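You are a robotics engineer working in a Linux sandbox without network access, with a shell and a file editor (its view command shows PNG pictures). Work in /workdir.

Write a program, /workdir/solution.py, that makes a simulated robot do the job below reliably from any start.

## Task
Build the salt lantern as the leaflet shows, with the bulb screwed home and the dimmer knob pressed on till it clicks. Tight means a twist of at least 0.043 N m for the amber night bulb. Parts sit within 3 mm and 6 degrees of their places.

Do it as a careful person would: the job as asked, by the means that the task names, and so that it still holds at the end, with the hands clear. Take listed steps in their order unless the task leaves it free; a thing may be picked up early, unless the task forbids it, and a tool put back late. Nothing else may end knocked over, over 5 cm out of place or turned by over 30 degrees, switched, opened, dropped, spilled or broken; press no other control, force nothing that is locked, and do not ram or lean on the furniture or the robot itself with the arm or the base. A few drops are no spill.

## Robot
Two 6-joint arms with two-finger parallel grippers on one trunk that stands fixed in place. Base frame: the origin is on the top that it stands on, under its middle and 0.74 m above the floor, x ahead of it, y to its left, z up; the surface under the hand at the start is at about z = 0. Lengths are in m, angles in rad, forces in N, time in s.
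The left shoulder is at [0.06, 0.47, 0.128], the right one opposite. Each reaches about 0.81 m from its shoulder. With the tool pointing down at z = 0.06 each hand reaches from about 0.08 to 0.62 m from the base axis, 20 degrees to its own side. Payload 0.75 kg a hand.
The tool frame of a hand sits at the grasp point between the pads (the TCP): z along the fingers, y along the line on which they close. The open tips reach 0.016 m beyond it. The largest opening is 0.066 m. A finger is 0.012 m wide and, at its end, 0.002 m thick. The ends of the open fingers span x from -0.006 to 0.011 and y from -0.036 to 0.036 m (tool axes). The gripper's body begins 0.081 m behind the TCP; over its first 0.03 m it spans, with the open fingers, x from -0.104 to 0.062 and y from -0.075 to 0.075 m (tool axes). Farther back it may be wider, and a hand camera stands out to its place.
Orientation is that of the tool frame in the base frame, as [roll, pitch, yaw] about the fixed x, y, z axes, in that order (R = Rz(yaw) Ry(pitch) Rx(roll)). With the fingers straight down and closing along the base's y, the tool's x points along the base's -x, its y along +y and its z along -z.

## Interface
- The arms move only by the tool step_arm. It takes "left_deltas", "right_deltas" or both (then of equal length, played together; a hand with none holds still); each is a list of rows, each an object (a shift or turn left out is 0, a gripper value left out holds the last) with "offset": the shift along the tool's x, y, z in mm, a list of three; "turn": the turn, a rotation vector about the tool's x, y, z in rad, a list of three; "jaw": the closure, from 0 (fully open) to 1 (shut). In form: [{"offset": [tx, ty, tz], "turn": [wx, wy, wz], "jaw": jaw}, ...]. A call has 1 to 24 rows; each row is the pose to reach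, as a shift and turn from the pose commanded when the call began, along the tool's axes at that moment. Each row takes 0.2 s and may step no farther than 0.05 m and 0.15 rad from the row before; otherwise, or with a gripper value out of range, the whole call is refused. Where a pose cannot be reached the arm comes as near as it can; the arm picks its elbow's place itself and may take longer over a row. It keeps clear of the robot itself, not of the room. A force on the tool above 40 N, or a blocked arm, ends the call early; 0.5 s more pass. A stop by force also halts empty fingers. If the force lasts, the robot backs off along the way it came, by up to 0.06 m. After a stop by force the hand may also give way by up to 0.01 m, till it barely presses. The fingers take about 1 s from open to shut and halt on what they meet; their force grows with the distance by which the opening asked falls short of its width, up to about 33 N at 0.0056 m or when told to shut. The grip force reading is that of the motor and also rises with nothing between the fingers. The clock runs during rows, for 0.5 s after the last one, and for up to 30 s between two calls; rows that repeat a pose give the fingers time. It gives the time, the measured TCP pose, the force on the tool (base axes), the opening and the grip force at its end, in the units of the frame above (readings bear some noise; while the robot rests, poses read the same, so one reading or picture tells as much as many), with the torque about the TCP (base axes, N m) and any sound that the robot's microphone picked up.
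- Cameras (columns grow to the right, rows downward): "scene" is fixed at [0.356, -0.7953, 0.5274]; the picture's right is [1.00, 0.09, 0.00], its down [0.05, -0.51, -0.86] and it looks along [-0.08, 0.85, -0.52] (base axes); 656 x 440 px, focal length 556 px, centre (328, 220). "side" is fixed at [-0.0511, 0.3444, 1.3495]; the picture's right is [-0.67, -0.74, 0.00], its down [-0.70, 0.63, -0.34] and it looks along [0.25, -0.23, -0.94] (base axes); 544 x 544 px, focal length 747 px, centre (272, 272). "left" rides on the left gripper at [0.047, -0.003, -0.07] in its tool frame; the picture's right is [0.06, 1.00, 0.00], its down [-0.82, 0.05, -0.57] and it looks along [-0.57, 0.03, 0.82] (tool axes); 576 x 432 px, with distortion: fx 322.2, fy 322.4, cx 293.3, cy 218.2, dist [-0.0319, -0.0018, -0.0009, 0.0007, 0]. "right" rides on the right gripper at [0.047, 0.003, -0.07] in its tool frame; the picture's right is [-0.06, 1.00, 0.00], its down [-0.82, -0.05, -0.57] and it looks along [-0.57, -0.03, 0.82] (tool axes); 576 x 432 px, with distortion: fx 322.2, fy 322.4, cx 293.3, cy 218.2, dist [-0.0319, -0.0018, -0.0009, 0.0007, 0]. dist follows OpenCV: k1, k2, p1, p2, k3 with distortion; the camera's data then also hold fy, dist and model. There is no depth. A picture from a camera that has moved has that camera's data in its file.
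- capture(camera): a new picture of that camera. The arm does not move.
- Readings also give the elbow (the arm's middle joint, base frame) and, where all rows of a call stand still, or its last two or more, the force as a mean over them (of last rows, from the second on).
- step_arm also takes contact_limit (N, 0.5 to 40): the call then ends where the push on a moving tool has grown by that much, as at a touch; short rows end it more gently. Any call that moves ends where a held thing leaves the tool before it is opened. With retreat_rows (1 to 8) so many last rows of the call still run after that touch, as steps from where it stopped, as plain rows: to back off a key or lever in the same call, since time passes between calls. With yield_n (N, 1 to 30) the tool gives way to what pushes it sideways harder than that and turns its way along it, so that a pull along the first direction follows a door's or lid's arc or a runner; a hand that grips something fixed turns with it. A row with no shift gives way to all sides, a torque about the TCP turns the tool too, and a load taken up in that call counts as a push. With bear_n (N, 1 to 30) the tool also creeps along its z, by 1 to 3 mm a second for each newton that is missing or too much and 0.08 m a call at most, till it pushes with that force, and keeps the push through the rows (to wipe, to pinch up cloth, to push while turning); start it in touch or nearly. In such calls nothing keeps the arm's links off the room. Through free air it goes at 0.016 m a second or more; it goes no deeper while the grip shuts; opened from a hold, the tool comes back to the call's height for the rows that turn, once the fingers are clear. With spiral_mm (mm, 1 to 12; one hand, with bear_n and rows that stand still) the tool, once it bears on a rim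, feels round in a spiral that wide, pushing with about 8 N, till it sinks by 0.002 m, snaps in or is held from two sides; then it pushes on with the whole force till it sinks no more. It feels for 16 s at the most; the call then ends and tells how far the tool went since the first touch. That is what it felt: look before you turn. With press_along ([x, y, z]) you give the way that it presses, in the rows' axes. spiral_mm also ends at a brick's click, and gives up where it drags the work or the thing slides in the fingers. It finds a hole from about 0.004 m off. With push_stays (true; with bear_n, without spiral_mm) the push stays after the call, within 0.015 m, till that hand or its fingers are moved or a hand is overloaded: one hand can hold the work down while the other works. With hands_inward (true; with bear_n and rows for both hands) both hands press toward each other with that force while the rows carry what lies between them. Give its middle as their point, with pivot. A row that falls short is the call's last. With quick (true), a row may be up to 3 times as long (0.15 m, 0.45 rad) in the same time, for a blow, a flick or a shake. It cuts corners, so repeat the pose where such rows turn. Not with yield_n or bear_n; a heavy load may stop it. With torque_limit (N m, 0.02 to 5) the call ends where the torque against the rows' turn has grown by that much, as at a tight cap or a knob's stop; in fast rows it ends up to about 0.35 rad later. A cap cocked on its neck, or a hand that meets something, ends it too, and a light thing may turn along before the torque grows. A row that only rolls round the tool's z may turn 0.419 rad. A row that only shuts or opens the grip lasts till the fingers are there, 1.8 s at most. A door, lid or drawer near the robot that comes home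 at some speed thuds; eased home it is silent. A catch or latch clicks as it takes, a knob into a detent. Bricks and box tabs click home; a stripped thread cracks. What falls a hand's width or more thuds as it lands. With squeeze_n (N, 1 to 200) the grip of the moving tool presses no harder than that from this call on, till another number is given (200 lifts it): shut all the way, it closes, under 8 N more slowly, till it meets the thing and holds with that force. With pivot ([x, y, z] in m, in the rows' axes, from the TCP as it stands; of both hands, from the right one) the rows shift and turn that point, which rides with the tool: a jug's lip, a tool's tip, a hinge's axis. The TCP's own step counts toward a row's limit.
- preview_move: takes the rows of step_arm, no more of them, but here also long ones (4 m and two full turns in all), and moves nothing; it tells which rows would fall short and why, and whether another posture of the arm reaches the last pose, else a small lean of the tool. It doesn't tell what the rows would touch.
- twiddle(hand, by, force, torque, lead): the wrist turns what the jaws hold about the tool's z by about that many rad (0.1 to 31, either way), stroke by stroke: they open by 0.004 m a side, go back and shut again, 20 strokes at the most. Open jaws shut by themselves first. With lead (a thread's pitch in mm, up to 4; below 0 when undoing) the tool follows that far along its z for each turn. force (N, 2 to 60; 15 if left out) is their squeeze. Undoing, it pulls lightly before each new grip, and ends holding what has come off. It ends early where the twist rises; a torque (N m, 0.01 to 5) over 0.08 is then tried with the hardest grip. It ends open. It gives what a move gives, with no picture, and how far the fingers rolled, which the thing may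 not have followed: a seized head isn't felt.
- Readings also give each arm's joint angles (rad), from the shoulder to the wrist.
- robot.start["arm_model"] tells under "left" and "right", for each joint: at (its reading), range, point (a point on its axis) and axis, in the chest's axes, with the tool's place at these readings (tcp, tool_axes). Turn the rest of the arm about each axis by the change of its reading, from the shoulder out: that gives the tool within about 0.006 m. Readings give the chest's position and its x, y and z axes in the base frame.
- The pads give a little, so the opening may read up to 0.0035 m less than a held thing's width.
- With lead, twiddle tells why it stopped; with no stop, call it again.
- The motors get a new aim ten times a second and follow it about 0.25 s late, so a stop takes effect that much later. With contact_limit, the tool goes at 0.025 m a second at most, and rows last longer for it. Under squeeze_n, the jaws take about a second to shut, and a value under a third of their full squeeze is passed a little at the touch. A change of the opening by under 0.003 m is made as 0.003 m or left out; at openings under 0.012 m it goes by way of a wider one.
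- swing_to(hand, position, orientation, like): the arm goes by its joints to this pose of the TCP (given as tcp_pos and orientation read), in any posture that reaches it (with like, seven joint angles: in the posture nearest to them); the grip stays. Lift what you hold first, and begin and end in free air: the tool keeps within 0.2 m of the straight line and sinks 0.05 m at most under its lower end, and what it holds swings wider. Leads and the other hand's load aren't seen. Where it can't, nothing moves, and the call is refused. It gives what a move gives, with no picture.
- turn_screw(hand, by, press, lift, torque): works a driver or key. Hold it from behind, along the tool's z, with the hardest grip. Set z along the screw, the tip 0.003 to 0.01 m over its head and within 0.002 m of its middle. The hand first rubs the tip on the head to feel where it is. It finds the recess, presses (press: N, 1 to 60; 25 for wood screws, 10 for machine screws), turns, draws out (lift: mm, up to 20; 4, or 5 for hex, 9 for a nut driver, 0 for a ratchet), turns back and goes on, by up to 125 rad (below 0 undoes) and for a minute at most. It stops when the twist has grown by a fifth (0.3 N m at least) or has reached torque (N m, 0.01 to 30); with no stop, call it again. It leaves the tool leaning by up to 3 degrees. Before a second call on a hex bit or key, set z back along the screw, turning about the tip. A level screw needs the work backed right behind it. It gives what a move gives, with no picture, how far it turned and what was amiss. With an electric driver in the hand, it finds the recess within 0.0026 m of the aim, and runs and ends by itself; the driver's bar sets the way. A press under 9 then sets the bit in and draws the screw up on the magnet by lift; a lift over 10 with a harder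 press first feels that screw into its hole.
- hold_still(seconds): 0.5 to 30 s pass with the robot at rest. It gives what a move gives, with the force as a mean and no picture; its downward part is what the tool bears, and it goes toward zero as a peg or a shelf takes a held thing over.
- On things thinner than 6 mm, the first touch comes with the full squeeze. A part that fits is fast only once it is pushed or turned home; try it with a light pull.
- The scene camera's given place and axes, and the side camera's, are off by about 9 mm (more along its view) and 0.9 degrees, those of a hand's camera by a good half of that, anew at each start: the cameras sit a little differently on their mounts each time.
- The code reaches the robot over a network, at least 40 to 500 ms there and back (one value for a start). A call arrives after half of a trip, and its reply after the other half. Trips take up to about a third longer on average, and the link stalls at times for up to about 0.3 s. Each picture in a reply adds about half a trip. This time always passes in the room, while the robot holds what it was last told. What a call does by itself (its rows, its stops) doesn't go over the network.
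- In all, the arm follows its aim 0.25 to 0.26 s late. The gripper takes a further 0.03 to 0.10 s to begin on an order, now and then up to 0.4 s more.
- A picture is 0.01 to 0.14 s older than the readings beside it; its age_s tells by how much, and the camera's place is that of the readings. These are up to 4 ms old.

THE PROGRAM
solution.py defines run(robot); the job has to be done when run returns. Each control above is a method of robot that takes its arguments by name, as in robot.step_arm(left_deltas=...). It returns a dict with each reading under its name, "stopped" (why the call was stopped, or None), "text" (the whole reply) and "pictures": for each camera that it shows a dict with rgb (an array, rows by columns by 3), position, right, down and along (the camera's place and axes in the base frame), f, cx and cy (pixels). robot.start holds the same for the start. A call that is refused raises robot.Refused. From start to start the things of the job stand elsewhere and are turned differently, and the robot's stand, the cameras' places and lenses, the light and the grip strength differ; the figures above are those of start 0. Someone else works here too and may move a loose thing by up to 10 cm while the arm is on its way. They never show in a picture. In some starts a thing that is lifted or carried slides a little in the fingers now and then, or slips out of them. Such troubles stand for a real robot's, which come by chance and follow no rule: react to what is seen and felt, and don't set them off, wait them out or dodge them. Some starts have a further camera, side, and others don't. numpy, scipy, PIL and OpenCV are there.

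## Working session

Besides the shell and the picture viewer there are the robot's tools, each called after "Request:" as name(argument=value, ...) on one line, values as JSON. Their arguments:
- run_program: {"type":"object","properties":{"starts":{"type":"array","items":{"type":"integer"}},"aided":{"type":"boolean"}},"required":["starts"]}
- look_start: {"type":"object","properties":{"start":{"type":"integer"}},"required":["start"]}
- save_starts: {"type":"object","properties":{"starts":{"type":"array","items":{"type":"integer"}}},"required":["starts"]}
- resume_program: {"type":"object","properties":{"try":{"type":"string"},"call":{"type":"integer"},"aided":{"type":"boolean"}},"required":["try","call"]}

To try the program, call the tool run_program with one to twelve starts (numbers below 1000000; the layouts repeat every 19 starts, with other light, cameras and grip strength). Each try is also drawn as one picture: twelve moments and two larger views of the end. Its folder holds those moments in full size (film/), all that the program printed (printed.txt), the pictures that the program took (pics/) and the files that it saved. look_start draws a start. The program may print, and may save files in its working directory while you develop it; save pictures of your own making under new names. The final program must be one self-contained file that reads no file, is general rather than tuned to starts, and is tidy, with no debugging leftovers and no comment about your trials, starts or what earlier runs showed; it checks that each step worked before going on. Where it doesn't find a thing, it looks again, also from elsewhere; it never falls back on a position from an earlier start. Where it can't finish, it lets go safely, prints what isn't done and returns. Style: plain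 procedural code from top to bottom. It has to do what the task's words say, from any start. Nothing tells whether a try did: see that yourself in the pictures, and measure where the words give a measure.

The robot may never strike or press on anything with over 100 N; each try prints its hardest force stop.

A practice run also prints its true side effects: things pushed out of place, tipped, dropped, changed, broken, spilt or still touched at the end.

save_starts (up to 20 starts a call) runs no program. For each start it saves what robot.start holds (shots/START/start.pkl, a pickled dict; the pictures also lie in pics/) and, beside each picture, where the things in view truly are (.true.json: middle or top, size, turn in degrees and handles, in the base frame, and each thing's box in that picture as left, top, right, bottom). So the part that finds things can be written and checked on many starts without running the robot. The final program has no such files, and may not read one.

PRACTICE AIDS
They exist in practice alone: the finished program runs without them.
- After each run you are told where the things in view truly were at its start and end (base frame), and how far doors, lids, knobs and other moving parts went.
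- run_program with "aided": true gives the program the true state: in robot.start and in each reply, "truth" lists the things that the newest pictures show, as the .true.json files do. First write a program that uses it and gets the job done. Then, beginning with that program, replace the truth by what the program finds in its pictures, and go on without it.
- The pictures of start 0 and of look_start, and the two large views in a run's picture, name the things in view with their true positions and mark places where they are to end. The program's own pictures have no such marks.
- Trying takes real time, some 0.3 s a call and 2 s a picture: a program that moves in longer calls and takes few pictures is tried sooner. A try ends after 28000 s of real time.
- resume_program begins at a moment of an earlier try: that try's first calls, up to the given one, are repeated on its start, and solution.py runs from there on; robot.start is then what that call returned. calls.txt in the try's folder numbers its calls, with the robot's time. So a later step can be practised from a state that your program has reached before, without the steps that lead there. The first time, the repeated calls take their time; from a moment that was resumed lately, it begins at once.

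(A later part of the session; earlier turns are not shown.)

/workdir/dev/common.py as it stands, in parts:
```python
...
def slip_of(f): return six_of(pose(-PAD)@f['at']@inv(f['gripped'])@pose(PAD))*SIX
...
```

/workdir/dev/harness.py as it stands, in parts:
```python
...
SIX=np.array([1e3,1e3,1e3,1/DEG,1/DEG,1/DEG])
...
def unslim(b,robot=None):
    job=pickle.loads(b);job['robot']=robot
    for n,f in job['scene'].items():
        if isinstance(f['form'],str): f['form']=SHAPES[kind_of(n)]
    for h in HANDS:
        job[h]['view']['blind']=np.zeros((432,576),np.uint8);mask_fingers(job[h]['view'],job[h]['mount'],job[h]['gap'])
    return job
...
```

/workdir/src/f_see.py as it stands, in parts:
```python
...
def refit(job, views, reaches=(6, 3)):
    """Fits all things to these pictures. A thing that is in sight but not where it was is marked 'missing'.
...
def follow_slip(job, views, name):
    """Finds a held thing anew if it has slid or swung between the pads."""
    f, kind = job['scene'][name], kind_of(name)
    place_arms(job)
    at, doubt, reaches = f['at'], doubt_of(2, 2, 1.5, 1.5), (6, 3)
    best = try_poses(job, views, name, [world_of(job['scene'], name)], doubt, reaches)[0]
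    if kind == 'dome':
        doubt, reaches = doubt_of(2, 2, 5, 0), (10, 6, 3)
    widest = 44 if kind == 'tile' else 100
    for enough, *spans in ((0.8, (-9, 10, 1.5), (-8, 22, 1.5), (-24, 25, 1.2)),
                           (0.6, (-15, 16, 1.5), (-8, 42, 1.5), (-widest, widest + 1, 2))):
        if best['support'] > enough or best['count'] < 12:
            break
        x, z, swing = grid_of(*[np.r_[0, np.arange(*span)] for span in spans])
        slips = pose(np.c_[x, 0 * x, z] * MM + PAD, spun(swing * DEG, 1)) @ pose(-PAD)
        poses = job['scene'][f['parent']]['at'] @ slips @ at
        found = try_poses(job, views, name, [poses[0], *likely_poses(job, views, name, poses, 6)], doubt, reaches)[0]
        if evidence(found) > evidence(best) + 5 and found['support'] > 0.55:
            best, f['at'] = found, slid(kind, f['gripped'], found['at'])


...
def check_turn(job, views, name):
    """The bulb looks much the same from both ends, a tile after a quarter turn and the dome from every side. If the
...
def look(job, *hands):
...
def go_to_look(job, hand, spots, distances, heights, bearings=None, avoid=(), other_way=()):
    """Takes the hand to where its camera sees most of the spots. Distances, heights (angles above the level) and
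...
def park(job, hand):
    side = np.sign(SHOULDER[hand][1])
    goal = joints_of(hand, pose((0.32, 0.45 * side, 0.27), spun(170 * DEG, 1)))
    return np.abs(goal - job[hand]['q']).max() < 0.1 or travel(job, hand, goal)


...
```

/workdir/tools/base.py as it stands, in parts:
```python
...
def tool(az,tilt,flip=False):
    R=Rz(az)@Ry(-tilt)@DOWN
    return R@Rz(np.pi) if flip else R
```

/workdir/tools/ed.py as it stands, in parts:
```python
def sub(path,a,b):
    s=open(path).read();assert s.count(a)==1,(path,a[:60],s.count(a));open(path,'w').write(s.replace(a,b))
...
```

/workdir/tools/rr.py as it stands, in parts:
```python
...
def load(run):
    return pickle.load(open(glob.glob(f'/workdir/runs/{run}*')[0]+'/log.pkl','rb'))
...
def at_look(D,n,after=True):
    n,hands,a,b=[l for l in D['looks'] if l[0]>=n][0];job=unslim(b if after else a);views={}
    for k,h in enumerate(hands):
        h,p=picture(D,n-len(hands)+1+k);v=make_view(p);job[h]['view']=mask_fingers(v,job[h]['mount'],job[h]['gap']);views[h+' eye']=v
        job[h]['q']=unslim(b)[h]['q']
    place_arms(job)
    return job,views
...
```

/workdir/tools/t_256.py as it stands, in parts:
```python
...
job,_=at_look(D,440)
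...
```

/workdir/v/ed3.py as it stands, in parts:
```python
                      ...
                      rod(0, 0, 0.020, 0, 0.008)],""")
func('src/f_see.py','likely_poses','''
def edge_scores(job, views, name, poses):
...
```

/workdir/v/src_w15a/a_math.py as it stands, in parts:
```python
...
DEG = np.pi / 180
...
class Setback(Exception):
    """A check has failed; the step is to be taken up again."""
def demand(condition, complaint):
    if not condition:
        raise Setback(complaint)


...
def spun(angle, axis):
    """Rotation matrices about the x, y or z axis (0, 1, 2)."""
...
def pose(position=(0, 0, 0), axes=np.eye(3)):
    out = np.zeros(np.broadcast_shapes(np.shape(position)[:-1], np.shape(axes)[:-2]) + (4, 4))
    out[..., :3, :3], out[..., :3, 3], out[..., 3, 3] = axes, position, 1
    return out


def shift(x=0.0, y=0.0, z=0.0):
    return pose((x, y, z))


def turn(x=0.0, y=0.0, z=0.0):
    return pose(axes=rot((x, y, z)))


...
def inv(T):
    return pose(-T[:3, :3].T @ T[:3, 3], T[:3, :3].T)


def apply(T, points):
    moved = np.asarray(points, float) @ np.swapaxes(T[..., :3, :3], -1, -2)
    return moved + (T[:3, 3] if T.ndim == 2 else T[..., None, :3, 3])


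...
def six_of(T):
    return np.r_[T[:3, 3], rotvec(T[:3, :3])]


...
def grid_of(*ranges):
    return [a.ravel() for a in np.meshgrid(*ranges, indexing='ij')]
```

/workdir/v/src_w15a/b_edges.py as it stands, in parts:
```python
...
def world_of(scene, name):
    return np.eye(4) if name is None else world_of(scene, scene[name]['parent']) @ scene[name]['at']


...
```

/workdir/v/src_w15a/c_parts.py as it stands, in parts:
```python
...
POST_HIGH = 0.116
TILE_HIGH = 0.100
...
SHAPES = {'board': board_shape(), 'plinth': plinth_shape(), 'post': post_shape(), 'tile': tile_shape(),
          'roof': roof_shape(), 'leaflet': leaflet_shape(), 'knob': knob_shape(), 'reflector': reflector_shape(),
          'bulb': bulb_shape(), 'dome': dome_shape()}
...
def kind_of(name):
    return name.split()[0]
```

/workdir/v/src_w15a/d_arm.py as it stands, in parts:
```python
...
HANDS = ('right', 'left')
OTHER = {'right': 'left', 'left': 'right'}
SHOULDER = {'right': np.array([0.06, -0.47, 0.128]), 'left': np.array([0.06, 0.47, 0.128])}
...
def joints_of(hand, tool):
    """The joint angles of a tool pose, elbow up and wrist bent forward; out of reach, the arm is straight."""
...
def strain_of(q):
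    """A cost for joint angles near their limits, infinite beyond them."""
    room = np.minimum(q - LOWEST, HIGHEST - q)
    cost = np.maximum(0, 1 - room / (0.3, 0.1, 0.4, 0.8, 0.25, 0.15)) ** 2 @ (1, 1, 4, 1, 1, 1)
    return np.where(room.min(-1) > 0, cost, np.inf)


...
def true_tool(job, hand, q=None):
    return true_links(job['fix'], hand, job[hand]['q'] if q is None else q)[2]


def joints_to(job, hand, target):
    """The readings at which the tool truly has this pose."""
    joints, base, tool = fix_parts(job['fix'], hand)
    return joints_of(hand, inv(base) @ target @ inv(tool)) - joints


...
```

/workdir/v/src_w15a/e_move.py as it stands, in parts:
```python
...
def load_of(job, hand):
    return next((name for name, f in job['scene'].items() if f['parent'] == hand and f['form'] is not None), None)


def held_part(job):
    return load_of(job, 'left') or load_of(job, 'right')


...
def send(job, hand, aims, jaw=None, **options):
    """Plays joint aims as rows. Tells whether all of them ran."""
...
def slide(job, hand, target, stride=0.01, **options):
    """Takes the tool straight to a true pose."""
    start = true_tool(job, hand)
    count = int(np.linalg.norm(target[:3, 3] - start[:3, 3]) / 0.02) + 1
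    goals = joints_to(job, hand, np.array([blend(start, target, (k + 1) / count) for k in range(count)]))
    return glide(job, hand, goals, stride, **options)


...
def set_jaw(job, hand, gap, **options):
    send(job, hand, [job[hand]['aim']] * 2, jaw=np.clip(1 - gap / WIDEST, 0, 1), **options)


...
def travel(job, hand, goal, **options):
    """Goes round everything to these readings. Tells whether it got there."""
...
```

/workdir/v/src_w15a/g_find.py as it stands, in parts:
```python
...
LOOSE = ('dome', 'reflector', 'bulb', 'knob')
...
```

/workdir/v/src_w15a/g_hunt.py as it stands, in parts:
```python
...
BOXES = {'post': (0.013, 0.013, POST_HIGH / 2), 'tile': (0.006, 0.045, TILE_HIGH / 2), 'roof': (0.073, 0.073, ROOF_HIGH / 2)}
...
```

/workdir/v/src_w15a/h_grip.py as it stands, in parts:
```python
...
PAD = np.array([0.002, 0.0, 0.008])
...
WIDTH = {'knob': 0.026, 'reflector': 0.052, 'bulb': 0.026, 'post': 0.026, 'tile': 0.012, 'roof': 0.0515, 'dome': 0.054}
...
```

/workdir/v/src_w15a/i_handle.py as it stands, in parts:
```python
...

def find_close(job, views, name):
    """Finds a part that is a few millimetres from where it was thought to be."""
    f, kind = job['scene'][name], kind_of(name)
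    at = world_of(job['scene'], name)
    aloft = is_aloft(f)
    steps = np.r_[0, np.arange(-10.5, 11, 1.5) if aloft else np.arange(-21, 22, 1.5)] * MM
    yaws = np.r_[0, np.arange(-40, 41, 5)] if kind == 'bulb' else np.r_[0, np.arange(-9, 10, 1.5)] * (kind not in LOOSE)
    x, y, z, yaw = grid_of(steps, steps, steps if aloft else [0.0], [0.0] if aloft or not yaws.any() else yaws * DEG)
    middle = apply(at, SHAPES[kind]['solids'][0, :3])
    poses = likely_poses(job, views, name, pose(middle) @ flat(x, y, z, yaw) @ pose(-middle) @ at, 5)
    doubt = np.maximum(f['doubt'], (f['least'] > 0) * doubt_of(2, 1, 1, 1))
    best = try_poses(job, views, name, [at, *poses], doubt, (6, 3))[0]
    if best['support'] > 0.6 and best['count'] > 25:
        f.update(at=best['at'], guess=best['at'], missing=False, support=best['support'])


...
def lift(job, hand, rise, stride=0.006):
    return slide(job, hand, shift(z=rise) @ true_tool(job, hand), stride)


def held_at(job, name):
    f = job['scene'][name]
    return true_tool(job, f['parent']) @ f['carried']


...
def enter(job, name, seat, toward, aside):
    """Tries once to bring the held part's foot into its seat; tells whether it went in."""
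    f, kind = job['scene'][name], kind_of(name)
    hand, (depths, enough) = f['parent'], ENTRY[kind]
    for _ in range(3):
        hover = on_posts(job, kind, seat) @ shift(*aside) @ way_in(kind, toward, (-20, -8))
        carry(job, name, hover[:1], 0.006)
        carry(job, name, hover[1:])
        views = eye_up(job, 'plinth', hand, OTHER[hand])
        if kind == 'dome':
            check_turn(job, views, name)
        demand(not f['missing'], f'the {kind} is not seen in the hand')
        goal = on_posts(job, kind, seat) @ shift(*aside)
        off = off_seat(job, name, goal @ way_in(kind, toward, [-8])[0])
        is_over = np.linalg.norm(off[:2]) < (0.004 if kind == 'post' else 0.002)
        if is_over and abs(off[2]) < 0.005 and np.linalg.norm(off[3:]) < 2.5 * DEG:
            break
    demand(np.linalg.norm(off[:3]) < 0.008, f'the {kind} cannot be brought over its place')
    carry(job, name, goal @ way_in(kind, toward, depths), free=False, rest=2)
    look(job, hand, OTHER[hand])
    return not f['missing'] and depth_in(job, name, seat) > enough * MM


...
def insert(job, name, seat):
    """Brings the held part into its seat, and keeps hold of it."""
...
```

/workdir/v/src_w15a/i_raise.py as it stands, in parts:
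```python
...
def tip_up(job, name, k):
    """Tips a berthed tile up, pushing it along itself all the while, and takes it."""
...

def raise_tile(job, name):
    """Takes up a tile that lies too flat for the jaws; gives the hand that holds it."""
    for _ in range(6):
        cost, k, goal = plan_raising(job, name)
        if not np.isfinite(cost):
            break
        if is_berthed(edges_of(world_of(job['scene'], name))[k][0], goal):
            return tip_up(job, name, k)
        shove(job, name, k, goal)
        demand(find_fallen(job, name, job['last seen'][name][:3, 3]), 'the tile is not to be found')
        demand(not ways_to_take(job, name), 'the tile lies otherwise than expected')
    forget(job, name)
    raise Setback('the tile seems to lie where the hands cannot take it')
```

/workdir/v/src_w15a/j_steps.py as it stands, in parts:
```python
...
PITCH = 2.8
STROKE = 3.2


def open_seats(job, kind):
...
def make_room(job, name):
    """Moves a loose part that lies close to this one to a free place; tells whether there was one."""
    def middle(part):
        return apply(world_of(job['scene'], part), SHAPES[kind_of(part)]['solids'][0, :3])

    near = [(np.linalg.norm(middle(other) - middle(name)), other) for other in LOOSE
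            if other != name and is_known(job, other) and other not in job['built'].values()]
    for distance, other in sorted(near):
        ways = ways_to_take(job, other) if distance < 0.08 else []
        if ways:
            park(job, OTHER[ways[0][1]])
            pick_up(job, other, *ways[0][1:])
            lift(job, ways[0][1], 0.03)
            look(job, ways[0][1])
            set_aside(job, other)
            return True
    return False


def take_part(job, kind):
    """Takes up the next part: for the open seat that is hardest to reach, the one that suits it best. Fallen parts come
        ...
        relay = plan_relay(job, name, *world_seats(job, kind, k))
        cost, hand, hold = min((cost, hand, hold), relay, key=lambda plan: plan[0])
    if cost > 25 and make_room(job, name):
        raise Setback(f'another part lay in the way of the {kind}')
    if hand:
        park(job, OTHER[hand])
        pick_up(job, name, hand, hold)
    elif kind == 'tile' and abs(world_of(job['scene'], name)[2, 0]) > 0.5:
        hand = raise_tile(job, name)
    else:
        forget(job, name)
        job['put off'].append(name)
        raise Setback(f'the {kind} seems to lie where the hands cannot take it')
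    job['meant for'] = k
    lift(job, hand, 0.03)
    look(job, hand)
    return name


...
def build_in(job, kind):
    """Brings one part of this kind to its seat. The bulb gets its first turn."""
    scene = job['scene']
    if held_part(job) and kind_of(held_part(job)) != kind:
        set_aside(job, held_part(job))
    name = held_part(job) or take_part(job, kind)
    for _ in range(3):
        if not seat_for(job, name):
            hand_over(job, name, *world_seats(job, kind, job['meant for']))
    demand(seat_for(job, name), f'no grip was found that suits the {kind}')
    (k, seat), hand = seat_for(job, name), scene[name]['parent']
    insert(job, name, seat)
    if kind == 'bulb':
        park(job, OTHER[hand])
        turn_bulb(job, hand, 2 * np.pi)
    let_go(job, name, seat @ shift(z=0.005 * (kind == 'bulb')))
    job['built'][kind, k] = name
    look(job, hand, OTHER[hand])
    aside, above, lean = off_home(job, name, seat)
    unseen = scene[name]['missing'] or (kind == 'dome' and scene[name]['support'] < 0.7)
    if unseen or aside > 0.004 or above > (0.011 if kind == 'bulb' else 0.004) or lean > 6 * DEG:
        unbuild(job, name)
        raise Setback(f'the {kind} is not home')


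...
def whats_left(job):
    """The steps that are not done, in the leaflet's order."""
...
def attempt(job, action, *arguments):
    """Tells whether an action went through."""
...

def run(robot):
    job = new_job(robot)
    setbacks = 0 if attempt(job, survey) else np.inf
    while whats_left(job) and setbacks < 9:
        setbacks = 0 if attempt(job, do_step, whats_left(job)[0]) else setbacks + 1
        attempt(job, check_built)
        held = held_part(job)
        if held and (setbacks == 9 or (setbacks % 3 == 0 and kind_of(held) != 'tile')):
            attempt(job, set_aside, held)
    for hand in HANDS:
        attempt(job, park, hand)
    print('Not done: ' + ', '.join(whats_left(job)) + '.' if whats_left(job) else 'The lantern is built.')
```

```bash
cd /workdir; python3 - <<'E'
import sys;sys.path.insert(0,'tools')
from ed import sub
sub('src/f_see.py',"""    for enough, *spans in ((0.8, (-9, 10, 1.5), (-8, 22, 1.5), (-24, 25, 1.2)),
                           (0.6, (-15, 16, 1.5), (-8, 42, 1.5), (-widest, widest + 1, 2))):
""","""    for enough, *spans in ((0.8, (-9, 10, 1.5), (-8, 22, 1.5), (-24, 25, 1.2)),
                           (0.65, (-15, 16, 1.5), (15, 42, 1.5), (-4, 5, 1.5)),
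                           (0.6, (-15, 16, 1.5), (-8, 42, 1.5), (-widest, widest + 1, 2))):
""")
E
python3 tools/t_256.py 424 432,433
cat > tools/t_slip.py <<'E'
"""old against new follow_slip on logged looks; with an argument mode=far the model is first put off by a large slip"""
import sys;sys.path.insert(0,'/workdir/tools')
import os;os.environ['OMP_NUM_THREADS']='1';os.environ['OPENBLAS_NUM_THREADS']='1'
from rr import *
from multiprocessing import Pool
cv2.setNumThreads(1)
np.set_printoptions(precision=1,suppress=True,linewidth=200)
def one(run):
    D=load(run);out=[]
    for n,hands,a,b in D['looks']:
        ja=unslim(b);name=held_part(ja)
        if not name or held_part(unslim(a))!=name: continue
        f=ja['scene'][name]
        if f['count']<12 or f['support']>0.75: out.append(None);continue
        _,views=at_look(D,n);job=unslim(a)
        for k in ('fix','spread'): job[k]=ja[k]
        for h in HANDS: job[h]=ja[h]
        views={h+' eye':views[h+' eye'] for h in hands if ja[h]['located'] or h==hands[0]}
        follow_slip(job,views,name);refit(job,views);g=job['scene'][name]
        d=six_of(pose(-PAD)@g['at']@inv(f['at'])@pose(PAD))*SIX
        out.append((n,name,len(views),f"{f['support']:.2f}/{f['count']}",f"{g['support']:.2f}/{g['count']}",d))
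    return run,out
if __name__=='__main__':
    runs=[os.path.basename(d) for d in sorted(sum([glob.glob(f'/workdir/runs/{r}*') for r in sys.argv[1:]],[]))];N=K=0
    with Pool(2) as P:
        for run,out in P.imap(one,runs):
            N+=len(out)
            for o in out:
                if o:
                    K+=1
                    if np.abs(o[-1]).max()>1.5: print(run,*o,flush=True)
    print(N,'looks with a load',K,'weak')
E
time python3 tools/t_slip.py 037 040 045 049 051
```

```text
tile 2 {('knob', 0): 'knob', ('reflector', 0): 'reflector', ('bulb', 0): 'bulb', ('post', 3): 'post 1', ('post', 0): 'post 3', ('post', 1): 'post 0', ('post', 2): 'post 2', ('tile', 1): 'tile 3'} [  11.3    0.    64.4 -122.  -122.    10.7]
[ 0.2  1.2 -1.1 -0.1 -0.1 -0.4]
424 [True] 0.81/53 False slip [ 0.9  0.  25.7  0.  -1.  -0.2] 0.6s
432,433 [True, True] 0.98/139 False slip [ -8.   -0.   27.9   0.3 -26.5   0.3] 0.9s
037_start116 459 tile 2 1 0.75/36 0.09/33 [ 7.7 -0.   3.7  0.1 90.4 -0.1]
037_start116 489 tile 2 2 0.49/117 0.51/107 [ 3.7  0.1 13.5  0.3  0.3  0.2]
037_start116 502 tile 2 2 0.52/122 0.61/110 [ 3.4  0.2 13.2  0.2 -0.4 -0. ]
037_start116 689 tile 2 2 0.60/112 0.55/114 [-3.4  0.1  6.3  0.1 -2.1  0.3]
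037_start116 737 tile 2 1 0.52/56 0.64/64 [-3.9  0.1  1.6  0.3  0.7  0.1]
037_start116 816 tile 2 1 0.62/26 0.86/21 [16.1 -0.   1.   0.  -0.3  0.1]
037_start116 822 tile 2 1 0.54/26 0.90/21 [17.9 -0.   1.4  0.   0.9 -0.1]
037_start116 1058 tile 2 2 0.63/158 0.53/140 [-1.2  0.  -0.7  0.1  1.5 -0.1]
037_start116 1071 tile 2 2 0.59/146 0.54/136 [-2.2  0.1 -1.6  0.2  2.3 -0.1]
040_start219 531 dome 1 0.58/62 0.53/86 [-2.9 -0.1 17.5 -8.6 15.   3.3]
040_start219 577 dome 2 0.64/157 0.67/153 [ 0.6 -0.7  0.7  3.1  5.8  1.6]
2031 looks with a load 191 weak
real	2m37.178s
user	3m3.694s
sys	0m14.572s
```

```bash
cd /workdir; sed -n 1,125p src/d_arm.py; grep -n "def middle\|solids'\]\[0, :3\]" src/*.py; grep -n "def plan_seat" -A16 src/h_grip.py; grep -n "def plan_passing" -A50 src/h_grip.py
```

```text
# ---------------------------------------------------------------- the arms' geometry

HANDS = ('right', 'left')
OTHER = {'right': 'left', 'left': 'right'}
SHOULDER = {'right': np.array([0.06, -0.47, 0.128]), 'left': np.array([0.06, 0.47, 0.128])}
UPPER_ARM = np.array([0.05955, 0.0, 0.3])
FOREARM = 0.3
WRIST_TO_TCP = 0.1998
WIDEST = 0.066
LOWEST = np.array([-2.4, -1.1, 0.42, -2.4, 0.2, -2.95])
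HIGHEST = np.array([2.4, 1.17, 2.7, 2.4, 2.12, 2.95])


def links_of(hand, q):
    """The elbow, the wrist and the tool's pose at these joint angles."""
    upper = spun(q[..., 0], 2) @ spun(q[..., 1], 1)
    fore = upper @ spun(q[..., 2], 1)
    axes = fore @ spun(q[..., 3], 2) @ spun(q[..., 4], 1) @ spun(q[..., 5], 2)
    elbow = SHOULDER[hand] + upper @ UPPER_ARM
    wrist = elbow + FOREARM * fore[..., 2]
    return elbow, wrist, pose(wrist + WRIST_TO_TCP * axes[..., 2], axes)


def joints_of(hand, tool):
    """The joint angles of a tool pose, elbow up and wrist bent forward; out of reach, the arm is straight."""
    wrist = tool[..., :3, 3] - WRIST_TO_TCP * tool[..., :3, 2] - SHOULDER[hand]
    upper, kink = np.linalg.norm(UPPER_ARM), np.arctan2(UPPER_ARM[0], UPPER_ARM[2])
    bend = np.arccos(np.clip(((wrist ** 2).sum(-1) - upper ** 2 - FOREARM ** 2) / (2 * upper * FOREARM), -1, 1))
    waist = np.arctan2(wrist[..., 1], wrist[..., 0])
    lift = (np.arctan2(np.hypot(wrist[..., 0], wrist[..., 1]), wrist[..., 2]) - kink
            - np.arctan2(FOREARM * np.sin(bend), upper + FOREARM * np.cos(bend)))
    rest = np.swapaxes(spun(waist, 2) @ spun(lift + bend + kink, 1), -1, -2) @ tool[..., :3, :3]
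    return np.stack([waist, lift, bend + kink, np.arctan2(rest[..., 1, 2], rest[..., 0, 2]),
                     np.arccos(np.clip(rest[..., 2, 2], -1, 1)), np.arctan2(rest[..., 2, 1], -rest[..., 2, 0])], -1)


def strain_of(q):
    """A cost for joint angles near their limits, infinite beyond them."""
    room = np.minimum(q - LOWEST, HIGHEST - q)
    cost = np.maximum(0, 1 - room / (0.3, 0.1, 0.4, 0.8, 0.25, 0.15)) ** 2 @ (1, 1, 4, 1, 1, 1)
    return np.where(room.min(-1) > 0, cost, np.inf)


# ---------------------------------------------------------------- where the hands truly are
# The motors' readings are off by some degrees. job['fix'] holds, for each arm, the offsets of its joints, of its
# base, of its tool and a rest that holds only near the last posture seen; then the board's x, y and yaw.
# Every picture in which a hand's camera finds known things corrects it (a Kalman filter).

FIX_OF = {'right': slice(0, 24), 'left': slice(24, 48)}
LOCAL_DOUBT = doubt_of(0.4, 0.4, 0.12, 0.12)
ARM_DOUBT = np.r_[0.02, 0.02, 0.04, 0.05, 0.04, 0.05, doubt_of(4, 3, 0.6, 0.3), doubt_of(1.5, 2, 0.4, 0.4), LOCAL_DOUBT]


def fix_parts(fix, hand):
    joints, base, tool, local = fix[FIX_OF[hand]].reshape(4, 6)
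    return joints, pose(SHOULDER[hand]) @ nudge(base) @ pose(-SHOULDER[hand]), nudge(tool + local)


def true_links(fix, hand, q):
    joints, base, tool = fix_parts(fix, hand)
    elbow, wrist, read = links_of(hand, q + joints)
    return apply(base, elbow), apply(base, wrist), base @ read @ tool


def true_tool(job, hand, q=None):
    return true_links(job['fix'], hand, job[hand]['q'] if q is None else q)[2]


def joints_to(job, hand, target):
    """The readings at which the tool truly has this pose."""
    joints, base, tool = fix_parts(job['fix'], hand)
    return joints_of(hand, inv(base) @ target @ inv(tool)) - joints


def over_board(fix, hand, q):
    return inv(flat(fix[48], fix[49], 0.0, fix[50])) @ true_links(fix, hand, q)[2]


def fix_slopes(fix, hand, q):
    back = inv(over_board(fix, hand, q))
    slopes = np.zeros((6, len(fix)))
    for i in np.r_[FIX_OF[hand], 48:51]:
        slopes[:, i] = six_of(back @ over_board(fix + 1e-5 * (np.arange(len(fix)) == i), hand, q)) / 1e-5
    return slopes


def age_fix(job, hand):
    """Lets the local part of the fix fade with the way that the arm has gone since it was last seen."""
    arm = job[hand]
    keep = 0.95 * np.exp(-0.5 * (np.linalg.norm(arm['q'] - arm['seen at']) / 0.4) ** 2)
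    local = np.arange(FIX_OF[hand].stop - 6, FIX_OF[hand].stop)
    job['fix'][local] *= keep
    job['spread'][local] *= keep
    job['spread'][:, local] *= keep
    job['spread'][local, local] += (1 - keep ** 2) * LOCAL_DOUBT ** 2
    arm['seen at'] = arm['q']


def tool_doubt(job, hand):
    slopes = fix_slopes(job['fix'], hand, job[hand]['q'])
    return np.sqrt(np.diag(slopes @ job['spread'] @ slopes.T))


def correct_fix(job, hand, seen, spread):
    """Takes in a sighting of the tool's pose over the board, unless it is too far from what was expected."""
    noise = 3 * spread + np.diag(doubt_of(0.15, 0.15, 0.06, 0.06) ** 2)
    fix, q = job['fix'], job[hand]['q']
    for _ in range(3):
        slopes = fix_slopes(fix, hand, q)
        news = six_of(inv(over_board(fix, hand, q)) @ seen) + slopes @ (fix - job['fix'])
        weight = np.linalg.inv(slopes @ job['spread'] @ slopes.T + noise)
        gain = job['spread'] @ slopes.T @ weight
        fix = job['fix'] + gain @ news
    surprise = news @ weight @ news
    if surprise < 60:
        job['fix'], job['spread'] = fix, job['spread'] - gain @ slopes @ job['spread']
    return surprise < 60


# ---------------------------------------------------------------- the arms' bulk

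FINGER_BALLS = MM * np.array([(-1, 2, 14, 2.5), (6, 2, 14, 2.5), (-3, 5, 2, 5), (7, 5, 2, 5), (-7, 9, -12, 7.5),
                              (8, 9, -12, 7.5), (-11, 13, -28, 10), (8, 13, -28, 10), (-16, 18, -48, 13),
                              (8, 18, -48, 13), (-22, 24, -70, 16), (8, 24, -70, 16), (-15, 8, -24, 5.5),
                              (-20, 10, -36, 6.5), (-25, 12, -49, 7)])
src/i_handle.py:19:    middle = apply(at, SHAPES[kind]['solids'][0, :3])
src/j_steps.py:32:    def middle(part):
src/j_steps.py:33:        return apply(world_of(job['scene'], part), SHAPES[kind_of(part)]['solids'][0, :3])
280:def plan_seat(job, name, seats, rise):
281-    """The cost and index of the seat that suits the grip on a held part best; the index is None if none does."""
282-    hand = job['scene'][name]['parent']
283-    tools = shift(z=0.004) @ seats @ inv(job['scene'][name]['at'])
284-    return cheapest_clear(job, hand, tools, reach_cost(job, hand, tools, rise), rise, fixed_obstacles(job, hand, name),
285-                          hand_balls(job[hand]['gap'], min(WIDEST, job[hand]['gap'] + 0.012)))
286-
287-
288-def seats_of(kind, k=0):
289-    """Where a part belongs, in the plinth's axes, in all its equal turns; and the height over that at which it first
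290-    meets what takes it."""
291-    quarter = turn(z=k * np.pi / 2)
292-    roof = POST_HIGH - HOLE_DEEP
293-    return {'knob': (shift(y=SHAFT_AT) @ ROUND, SHAFT_HIGH),
294-            'reflector': (ROUND, SOCKET_HIGH),
295-            'bulb': (shift(z=SOCKET_HIGH - 0.014) @ ROUND, 0.014),
296-            'post': (quarter @ shift(POST_REACH, -POST_REACH, -HOLE_DEEP) @ ROUND[:1], HOLE_DEEP),
217:def plan_passing(job, name, starts, seats, rise):
218-    """The best first handover toward a grip that suits a seat, at once or after one or two more. Starts are triples of
219-    a cost, a hand and its grip, cheapest first. Gives the whole cost, the start's index, the giver's tool pose and
220-    the taker's grip."""
221-    grips = {hand: final_grips(job, name, hand, seats, rise) for hand in HANDS}
222-    best = (np.inf, 0, None, None)
223-    for more in range(3):
224-        for i, (cost, giver, first) in enumerate(starts):
225-            if cost + 2 + 7 * more < best[0]:
226-                passing, tool, hold = plan_handover(job, name, giver, first, grips[OTHER[giver]])
227-                if cost + passing < best[0]:
228-                    best = (cost + passing, i, tool, hold)
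229-        if more == 2 or best[0] < starts[0][0] + 9 + 7 * more:
230-            return best
231-        grips = one_step_back(kind_of(name), grips)
232-
233-
234-def tip_costs(job, tools, gap, names):
235-    """For each tool pose, a cost for how narrowly the fingertips pass these parts on their way to it."""
236-    solids = obstacles(job, None, [name for name in job['scene'] if name not in names])
237-    tips = np.column_stack(grid_of((-0.002, 0.007), (-gap / 2 - MM, gap / 2 + MM), TIP[2] - np.arange(0, 0.07, 0.003)))
238-    room = depth_to(solids, apply(tools, tips).reshape(-1, 3)).reshape(*tools.shape[:-2], -1).min(-1)
239-    return np.where(room > MM, 12 * np.maximum(0, 1 - room / 0.008) ** 2, np.inf)
240-
241-
242-def leaning_toward(job, name):
243-    """The loose tiles that lean toward this one."""
244-    middles = {other: world_of(job['scene'], other) @ shift(z=TILE_HIGH / 2) for other in job['scene']
245-               if kind_of(other) == 'tile' and other not in job['built'].values()}
246-    return [other for other, at in middles.items()
247-            if abs(at[2, 0]) < 0.7 and at[2, 0] * at[:2, 0] @ unit((at - middles[name])[:2, 3]) > 0.05]
248-
249-
250-def ways_to_take(job, name, yielding=()):
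251-    """Triples of a cost, a hand and a grip with which a part can be taken up as it lies, cheapest first. If a tile is
252-    hemmed in by one that leans toward it, only the fingertips have to pass that: the fingers' backs ease it upright."""
253-    kind, at = kind_of(name), world_of(job['scene'], name)
254-    found = []
255-    for hand in HANDS:
256-        solids, balls = fixed_obstacles(job, hand, name, *yielding), hand_balls(OPENING[kind])
257-        base, holds, spins, costs = takes_of(job, name, hand, any_grips(kind))
258-        tools = at @ spins @ holds[:, None]
259-        costs = costs + base[:, None] + 2 * (1 + tools[..., 2, 2])
260-        if yielding:
261-            costs += tip_costs(job, tools, OPENING[kind], yielding) + [[100 * depth_of(kind, hold)] for hold in holds]
262-        for g in np.argsort(costs.min(1))[:40]:
263-            cost, i = cheapest_clear(job, hand, tools[g], costs[g], 0.03, solids, balls)
264-            if i is not None:
265-                found.append((cost, hand, spins[i] @ holds[g]))
266-    if kind == 'tile' and not found and not yielding and leaning_toward(job, name):
267-        return ways_to_take(job, name, leaning_toward(job, name))
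```

```bash
cd /workdir; python3 - <<'E'
import sys;sys.path.insert(0,'tools')
from ed import sub
sub('src/i_handle.py',"""def find_close(job, views, name):""","""def middle_of(job, name):
    return apply(world_of(job['scene'], name), SHAPES[kind_of(name)]['solids'][0, :3])


def find_close(job, views, name):""")
sub('src/i_handle.py',"""    middle = apply(at, SHAPES[kind]['solids'][0, :3])
""","""    middle = middle_of(job, name)
""")
sub('src/i_handle.py',"""def held_at(job, name):""","""def can_rise(job, hand, rise):
    return np.isfinite(strain_of(joints_to(job, hand, shift(z=rise) @ true_tool(job, hand))))


def lift_clear(job, name):
    \"\"\"Lifts a part that was just taken; twice, if it has slid through the fingers and stayed behind.\"\"\"
    f, start = job['scene'][name], middle_of(job, name)[2]
    for _ in range(2):
        lift(job, f['parent'], 0.03)
        look(job, f['parent'])
        if (not f['missing'] and middle_of(job, name)[2] > start + 0.015) or not can_rise(job, f['parent'], 0.03):
            break


def show_load(job, name):
    \"\"\"Holds a part up before the free hand's camera, to make sure how it lies between the fingers.\"\"\"
    f, kind = job['scene'][name], kind_of(name)
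    hand, side = f['parent'], np.sign(SHOULDER[f['parent']][1])
    if can_rise(job, hand, 0.04):
        lift(job, hand, 0.04)
    park(job, OTHER[hand])
    travel(job, hand, joints_of(hand, pose((0.3, 0.16 * side, 0.28), spun(170 * DEG, 1))))
    spots = apply(true_tool(job, hand), np.column_stack(grid_of((-0.04, 0, 0.04), [0.0], (0.02, 0.05, 0.08))))
    avoid = job['watched from'].setdefault(name, [])
    go_to_look(job, OTHER[hand], spots, (0.24, 0.29, 0.34), np.array([35, 25, 45]) * DEG,
               np.array([90, 65, 115, 45, 135]) * side * DEG, avoid)
    avoid.append(world_of(job['scene'], OTHER[hand] + ' eye')[:3, 3])
    views = look(job, hand, OTHER[hand])
    if kind == 'tile':
        check_turn(job, views, name)
    demand(not f['missing'], f'the {kind} is not seen in the hand')


def held_at(job, name):""")
sub('src/i_handle.py',"""        is_over = np.linalg.norm""","""        demand(kind != 'tile' or np.linalg.norm(off[3:]) < 15 * DEG, 'the tile has swung in the fingers')
        is_over = np.linalg.norm""")
sub('src/j_steps.py',"""    def middle(part):
        return apply(world_of(job['scene'], part), SHAPES[kind_of(part)]['solids'][0, :3])

    near = [(np.linalg.norm(middle(other) - middle(name)), other) for other in LOOSE""","""    near = [(np.linalg.norm(middle_of(job, other) - middle_of(job, name)), other) for other in LOOSE""")
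sub('src/j_steps.py',"""            lift(job, ways[0][1], 0.03)
            look(job, ways[0][1])
""","""            lift_clear(job, other)
""")
sub('src/j_steps.py',"""        hand = raise_tile(job, name)
""","""        raise_tile(job, name)
""")
sub('src/j_steps.py',"""    lift(job, hand, 0.03)
    look(job, hand)
    return name
""","""    lift_clear(job, name)
    return name
""")
sub('src/j_steps.py',"""    name = held_part(job) or take_part(job, kind)
""","""    was_held = held_part(job)
    name = was_held or take_part(job, kind)
    if kind in BOXES and (was_held or scene[name]['missing']):
        show_load(job, name)
""")
sub('src/j_steps.py',"""STROKE = 3.2
""","""STROKE = 3.2
PATIENCE = 12
""")
sub('src/j_steps.py',"""    while whats_left(job) and setbacks < 9:""","""    while whats_left(job) and setbacks < PATIENCE:""")
sub('src/j_steps.py',"""        if held and (setbacks == 9 or (setbacks % 3 == 0 and kind_of(held) != 'tile')):
            attempt(job, set_aside, held)
    for hand in HANDS:
        attempt(job, park, hand)
""","""        if held and (setbacks == PATIENCE or (setbacks % 3 == 0 and kind_of(held) != 'tile')):
            attempt(job, set_aside, held)
        elif setbacks > 1 and not held:
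            clear_hands(job)
    clear_hands(job)
""")
sub('src/j_steps.py',"""def run(robot):""","""def clear_hands(job):
    \"\"\"Parks both hands. One may hem the other in, so the first is tried again.\"\"\"
    for hand in (*HANDS, HANDS[0]):
        attempt(job, park, hand)


def run(robot):""")
E
grep -n "def raise_tile" -A40 src/i_raise.py; grep -n "^BOXES" src/*.py; cat dev/res.py dev/drop.py | head -60
```

```text
179:def raise_tile(job, name):
180-    """Takes up a tile that lies too flat for the jaws; gives the hand that holds it."""
181-    for _ in range(6):
182-        cost, k, goal = plan_raising(job, name)
183-        if not np.isfinite(cost):
184-            break
185-        if is_berthed(edges_of(world_of(job['scene'], name))[k][0], goal):
186-            return tip_up(job, name, k)
187-        shove(job, name, k, goal)
188-        demand(find_fallen(job, name, job['last seen'][name][:3, 3]), 'the tile is not to be found')
189-        demand(not ways_to_take(job, name), 'the tile lies otherwise than expected')
190-    forget(job, name)
191-    raise Setback('the tile seems to lie where the hands cannot take it')
src/g_hunt.py:4:BOXES = {'post': (0.013, 0.013, POST_HIGH / 2), 'tile': (0.006, 0.045, TILE_HIGH / 2), 'roof': (0.073, 0.073, ROOF_HIGH / 2)}
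def experiment(robot):
    job=resume(robot,RUN,LABEL)
    globals()['new_job']=lambda r:job;globals()['survey']=lambda j:None
    _run(robot)
def drop_tile(job,dice):
    """practice only: takes the next tile and lets it fall somewhere on its way"""
    name=take_part(job,'tile');hand=job['scene'][name]['parent']
    k=job['meant for'];seat=(seat_for(job,name) or (k,seats_of('tile',k)[0][0]))[1]
    goal=joints_for(job,name,seat@way_in('tile',choose_lean(job,name,seat),[-22]))[0] if seat_for(job,name) else joints_to(job,hand,shift(y=-0.1,z=0.12)@true_tool(job,hand))
    route=find_route(job,hand,goal);at=job[hand]['q'];qs=[]
    for g in route: qs+=list(in_steps(hand,at,g,0.01));at=g
    cut=int(len(qs)*dice.uniform(0.25,0.9));done=[g for g in route if any(np.allclose(g,q) for q in qs[:cut])]
    glide(job,hand,done+[qs[cut]]);p=true_tool(job,hand)[:3,3]*1e3
    forget(job,name);set_jaw(job,hand,0.018);send(job,hand,[job[hand]['aim']]*5)
    log('DROP',name,p);return name,hand
```

```bash
cd /workdir; grep -n "def tip_up" -A42 src/i_raise.py | tail -25; cat > dev/e13.py <<'E'
DEV['count']={}
@spy
def lift_clear(old,job,name):
    kind=kind_of(name);n=DEV['count'][kind]=DEV['count'].get(kind,0)+1;f=job['scene'][name]
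    if kind in ('post','tile') and not f.get('fallen') and abs(world_of(job['scene'],name)[2,2])>0.99:
        depth={'post':POST_HIGH,'tile':TILE_HIGH}[kind]-apply(inv(f['at']),PAD)[2]
        DEV['loose']={('post',2):(depth-0.015,0),('tile',1):(depth-0.017,0),('tile',2):(min(0.015,depth-0.017),25),('tile',3):(depth-0.017,0)}.get((kind,n))
        DEV['blind']=(kind,n) in (('tile',3),)
    try: old(job,name)
    finally: DEV['blind']=0
    log('LIFTED',name,slip_of(f),f['missing'])
@spy
def follow_slip(old,job,views,name):
    if not DEV.get('blind'): old(job,views,name)
@spy
def lift(old,job,hand,rise,*a):
    loose=DEV.pop('loose',None)
    if not loose: return old(job,hand,rise,*a)
    name=load_of(job,hand);set_jaw(job,hand,WIDTH[kind_of(name)]+0.007);tool=true_tool(job,hand)
    goals=[shift(z=min(rise,loose[0]))@tool@pose(PAD)@turn(y=s*loose[1]*DEG)@pose(-PAD) for s in (1,-1)]
    goal=min(goals,key=lambda g:strain_of(joints_to(job,hand,g))+10*(1+g[2,2]))
    slide(job,hand,goal,0.004);log('LOOSE',name,six_of(pose(-PAD)@inv(true_tool(job,hand))@tool@pose(PAD))*SIX)
    set_jaw(job,hand,0.0,squeeze_n=200);send(job,hand,[job[hand]['aim']]*3)
@spy
def watch(old,job,name,seat,toward):
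    old(job,name,seat,toward);kind=kind_of(name)
    if (kind,DEV['count'].get(kind)) in (('post',3),('post',4),('tile',4),('roof',1)) and not DEV.get(name+' shown'):
        DEV[name+' shown']=1;raise Setback('(practice) show '+kind)
@spy
def show_load(old,job,name):
    log('SHOW',name,job['scene'][name]['parent'])
    try: old(job,name)
    finally: log('SHOWN',[job[h]['located'] for h in HANDS])
E
```

```text
167-        set_jaw(job, hand, CATCHING_GAP)
168-        slide(job, hand, tools[-1], 0.004, free=False)
169-        set_jaw(job, hand, 0.0, squeeze_n=200)
170-        send(job, hand, [job[hand]['aim']] * 3)
171-    if abs(job[hand]['gap'] + 0.0015 - WIDTH['tile']) > 0.004:
172-        draw_back(job, hand, CATCHING_GAP, 0.04, 1.0)
173-        raise Setback('the tile did not tip up')
174-    put(job, name, inv(tools[-1]) @ sides[-1] @ tile, 0.0, hand)
175-    job['scene'][name]['width'] = job[hand]['gap']
176-    return hand
177-
178-
179-def raise_tile(job, name):
180-    """Takes up a tile that lies too flat for the jaws; gives the hand that holds it."""
181-    for _ in range(6):
182-        cost, k, goal = plan_raising(job, name)
183-        if not np.isfinite(cost):
184-            break
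185-        if is_berthed(edges_of(world_of(job['scene'], name))[k][0], goal):
186-            return tip_up(job, name, k)
187-        shove(job, name, k, goal)
188-        demand(find_fallen(job, name, job['last seen'][name][:3, 3]), 'the tile is not to be found')
189-        demand(not ways_to_take(job, name), 'the tile lies otherwise than expected')
190-    forget(job, name)
191-    raise Setback('the tile seems to lie where the hands cannot take it')
```

```bash
cd /workdir; grep -n "def tip_up" -A3 src/i_raise.py; python3 - <<'E'
import sys;sys.path.insert(0,'tools')
from ed import sub
sub('src/i_raise.py',"""    job['scene'][name]['width'] = job[hand]['gap']
    return hand
""","""    job['scene'][name]['width'] = job[hand]['gap']
""")
sub('src/i_raise.py',"""too flat for the jaws; gives the hand that holds it.""","""too flat for the jaws.""")
sub('src/i_raise.py',"""            return tip_up(job, name, k)
""","""            tip_up(job, name, k)
            return
""")
E
grep -n "def tip_up" -A3 src/i_raise.py; python3 tools/build.py; python3 tools/lint.py | tail -3; cp solution.py v/clean_w15b_untested.py; python3 tools/build.py e13
```

```text
153:def tip_up(job, name, k):
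154-    """Tips a berthed tile up, pushing it along itself all the while, and takes it."""
155-    solids = fixed_obstacles(job, None, name)
156-    side, across, _ = edges_of(world_of(job['scene'], name))[k]
153:def tip_up(job, name, k):
154-    """Tips a berthed tile up, pushing it along itself all the while, and takes it."""
155-    solids = fixed_obstacles(job, None, name)
156-    side, across, _ = edges_of(world_of(job['scene'], name))[k]
undefined set()
unused globals set()
long lines [] lines 2988
```

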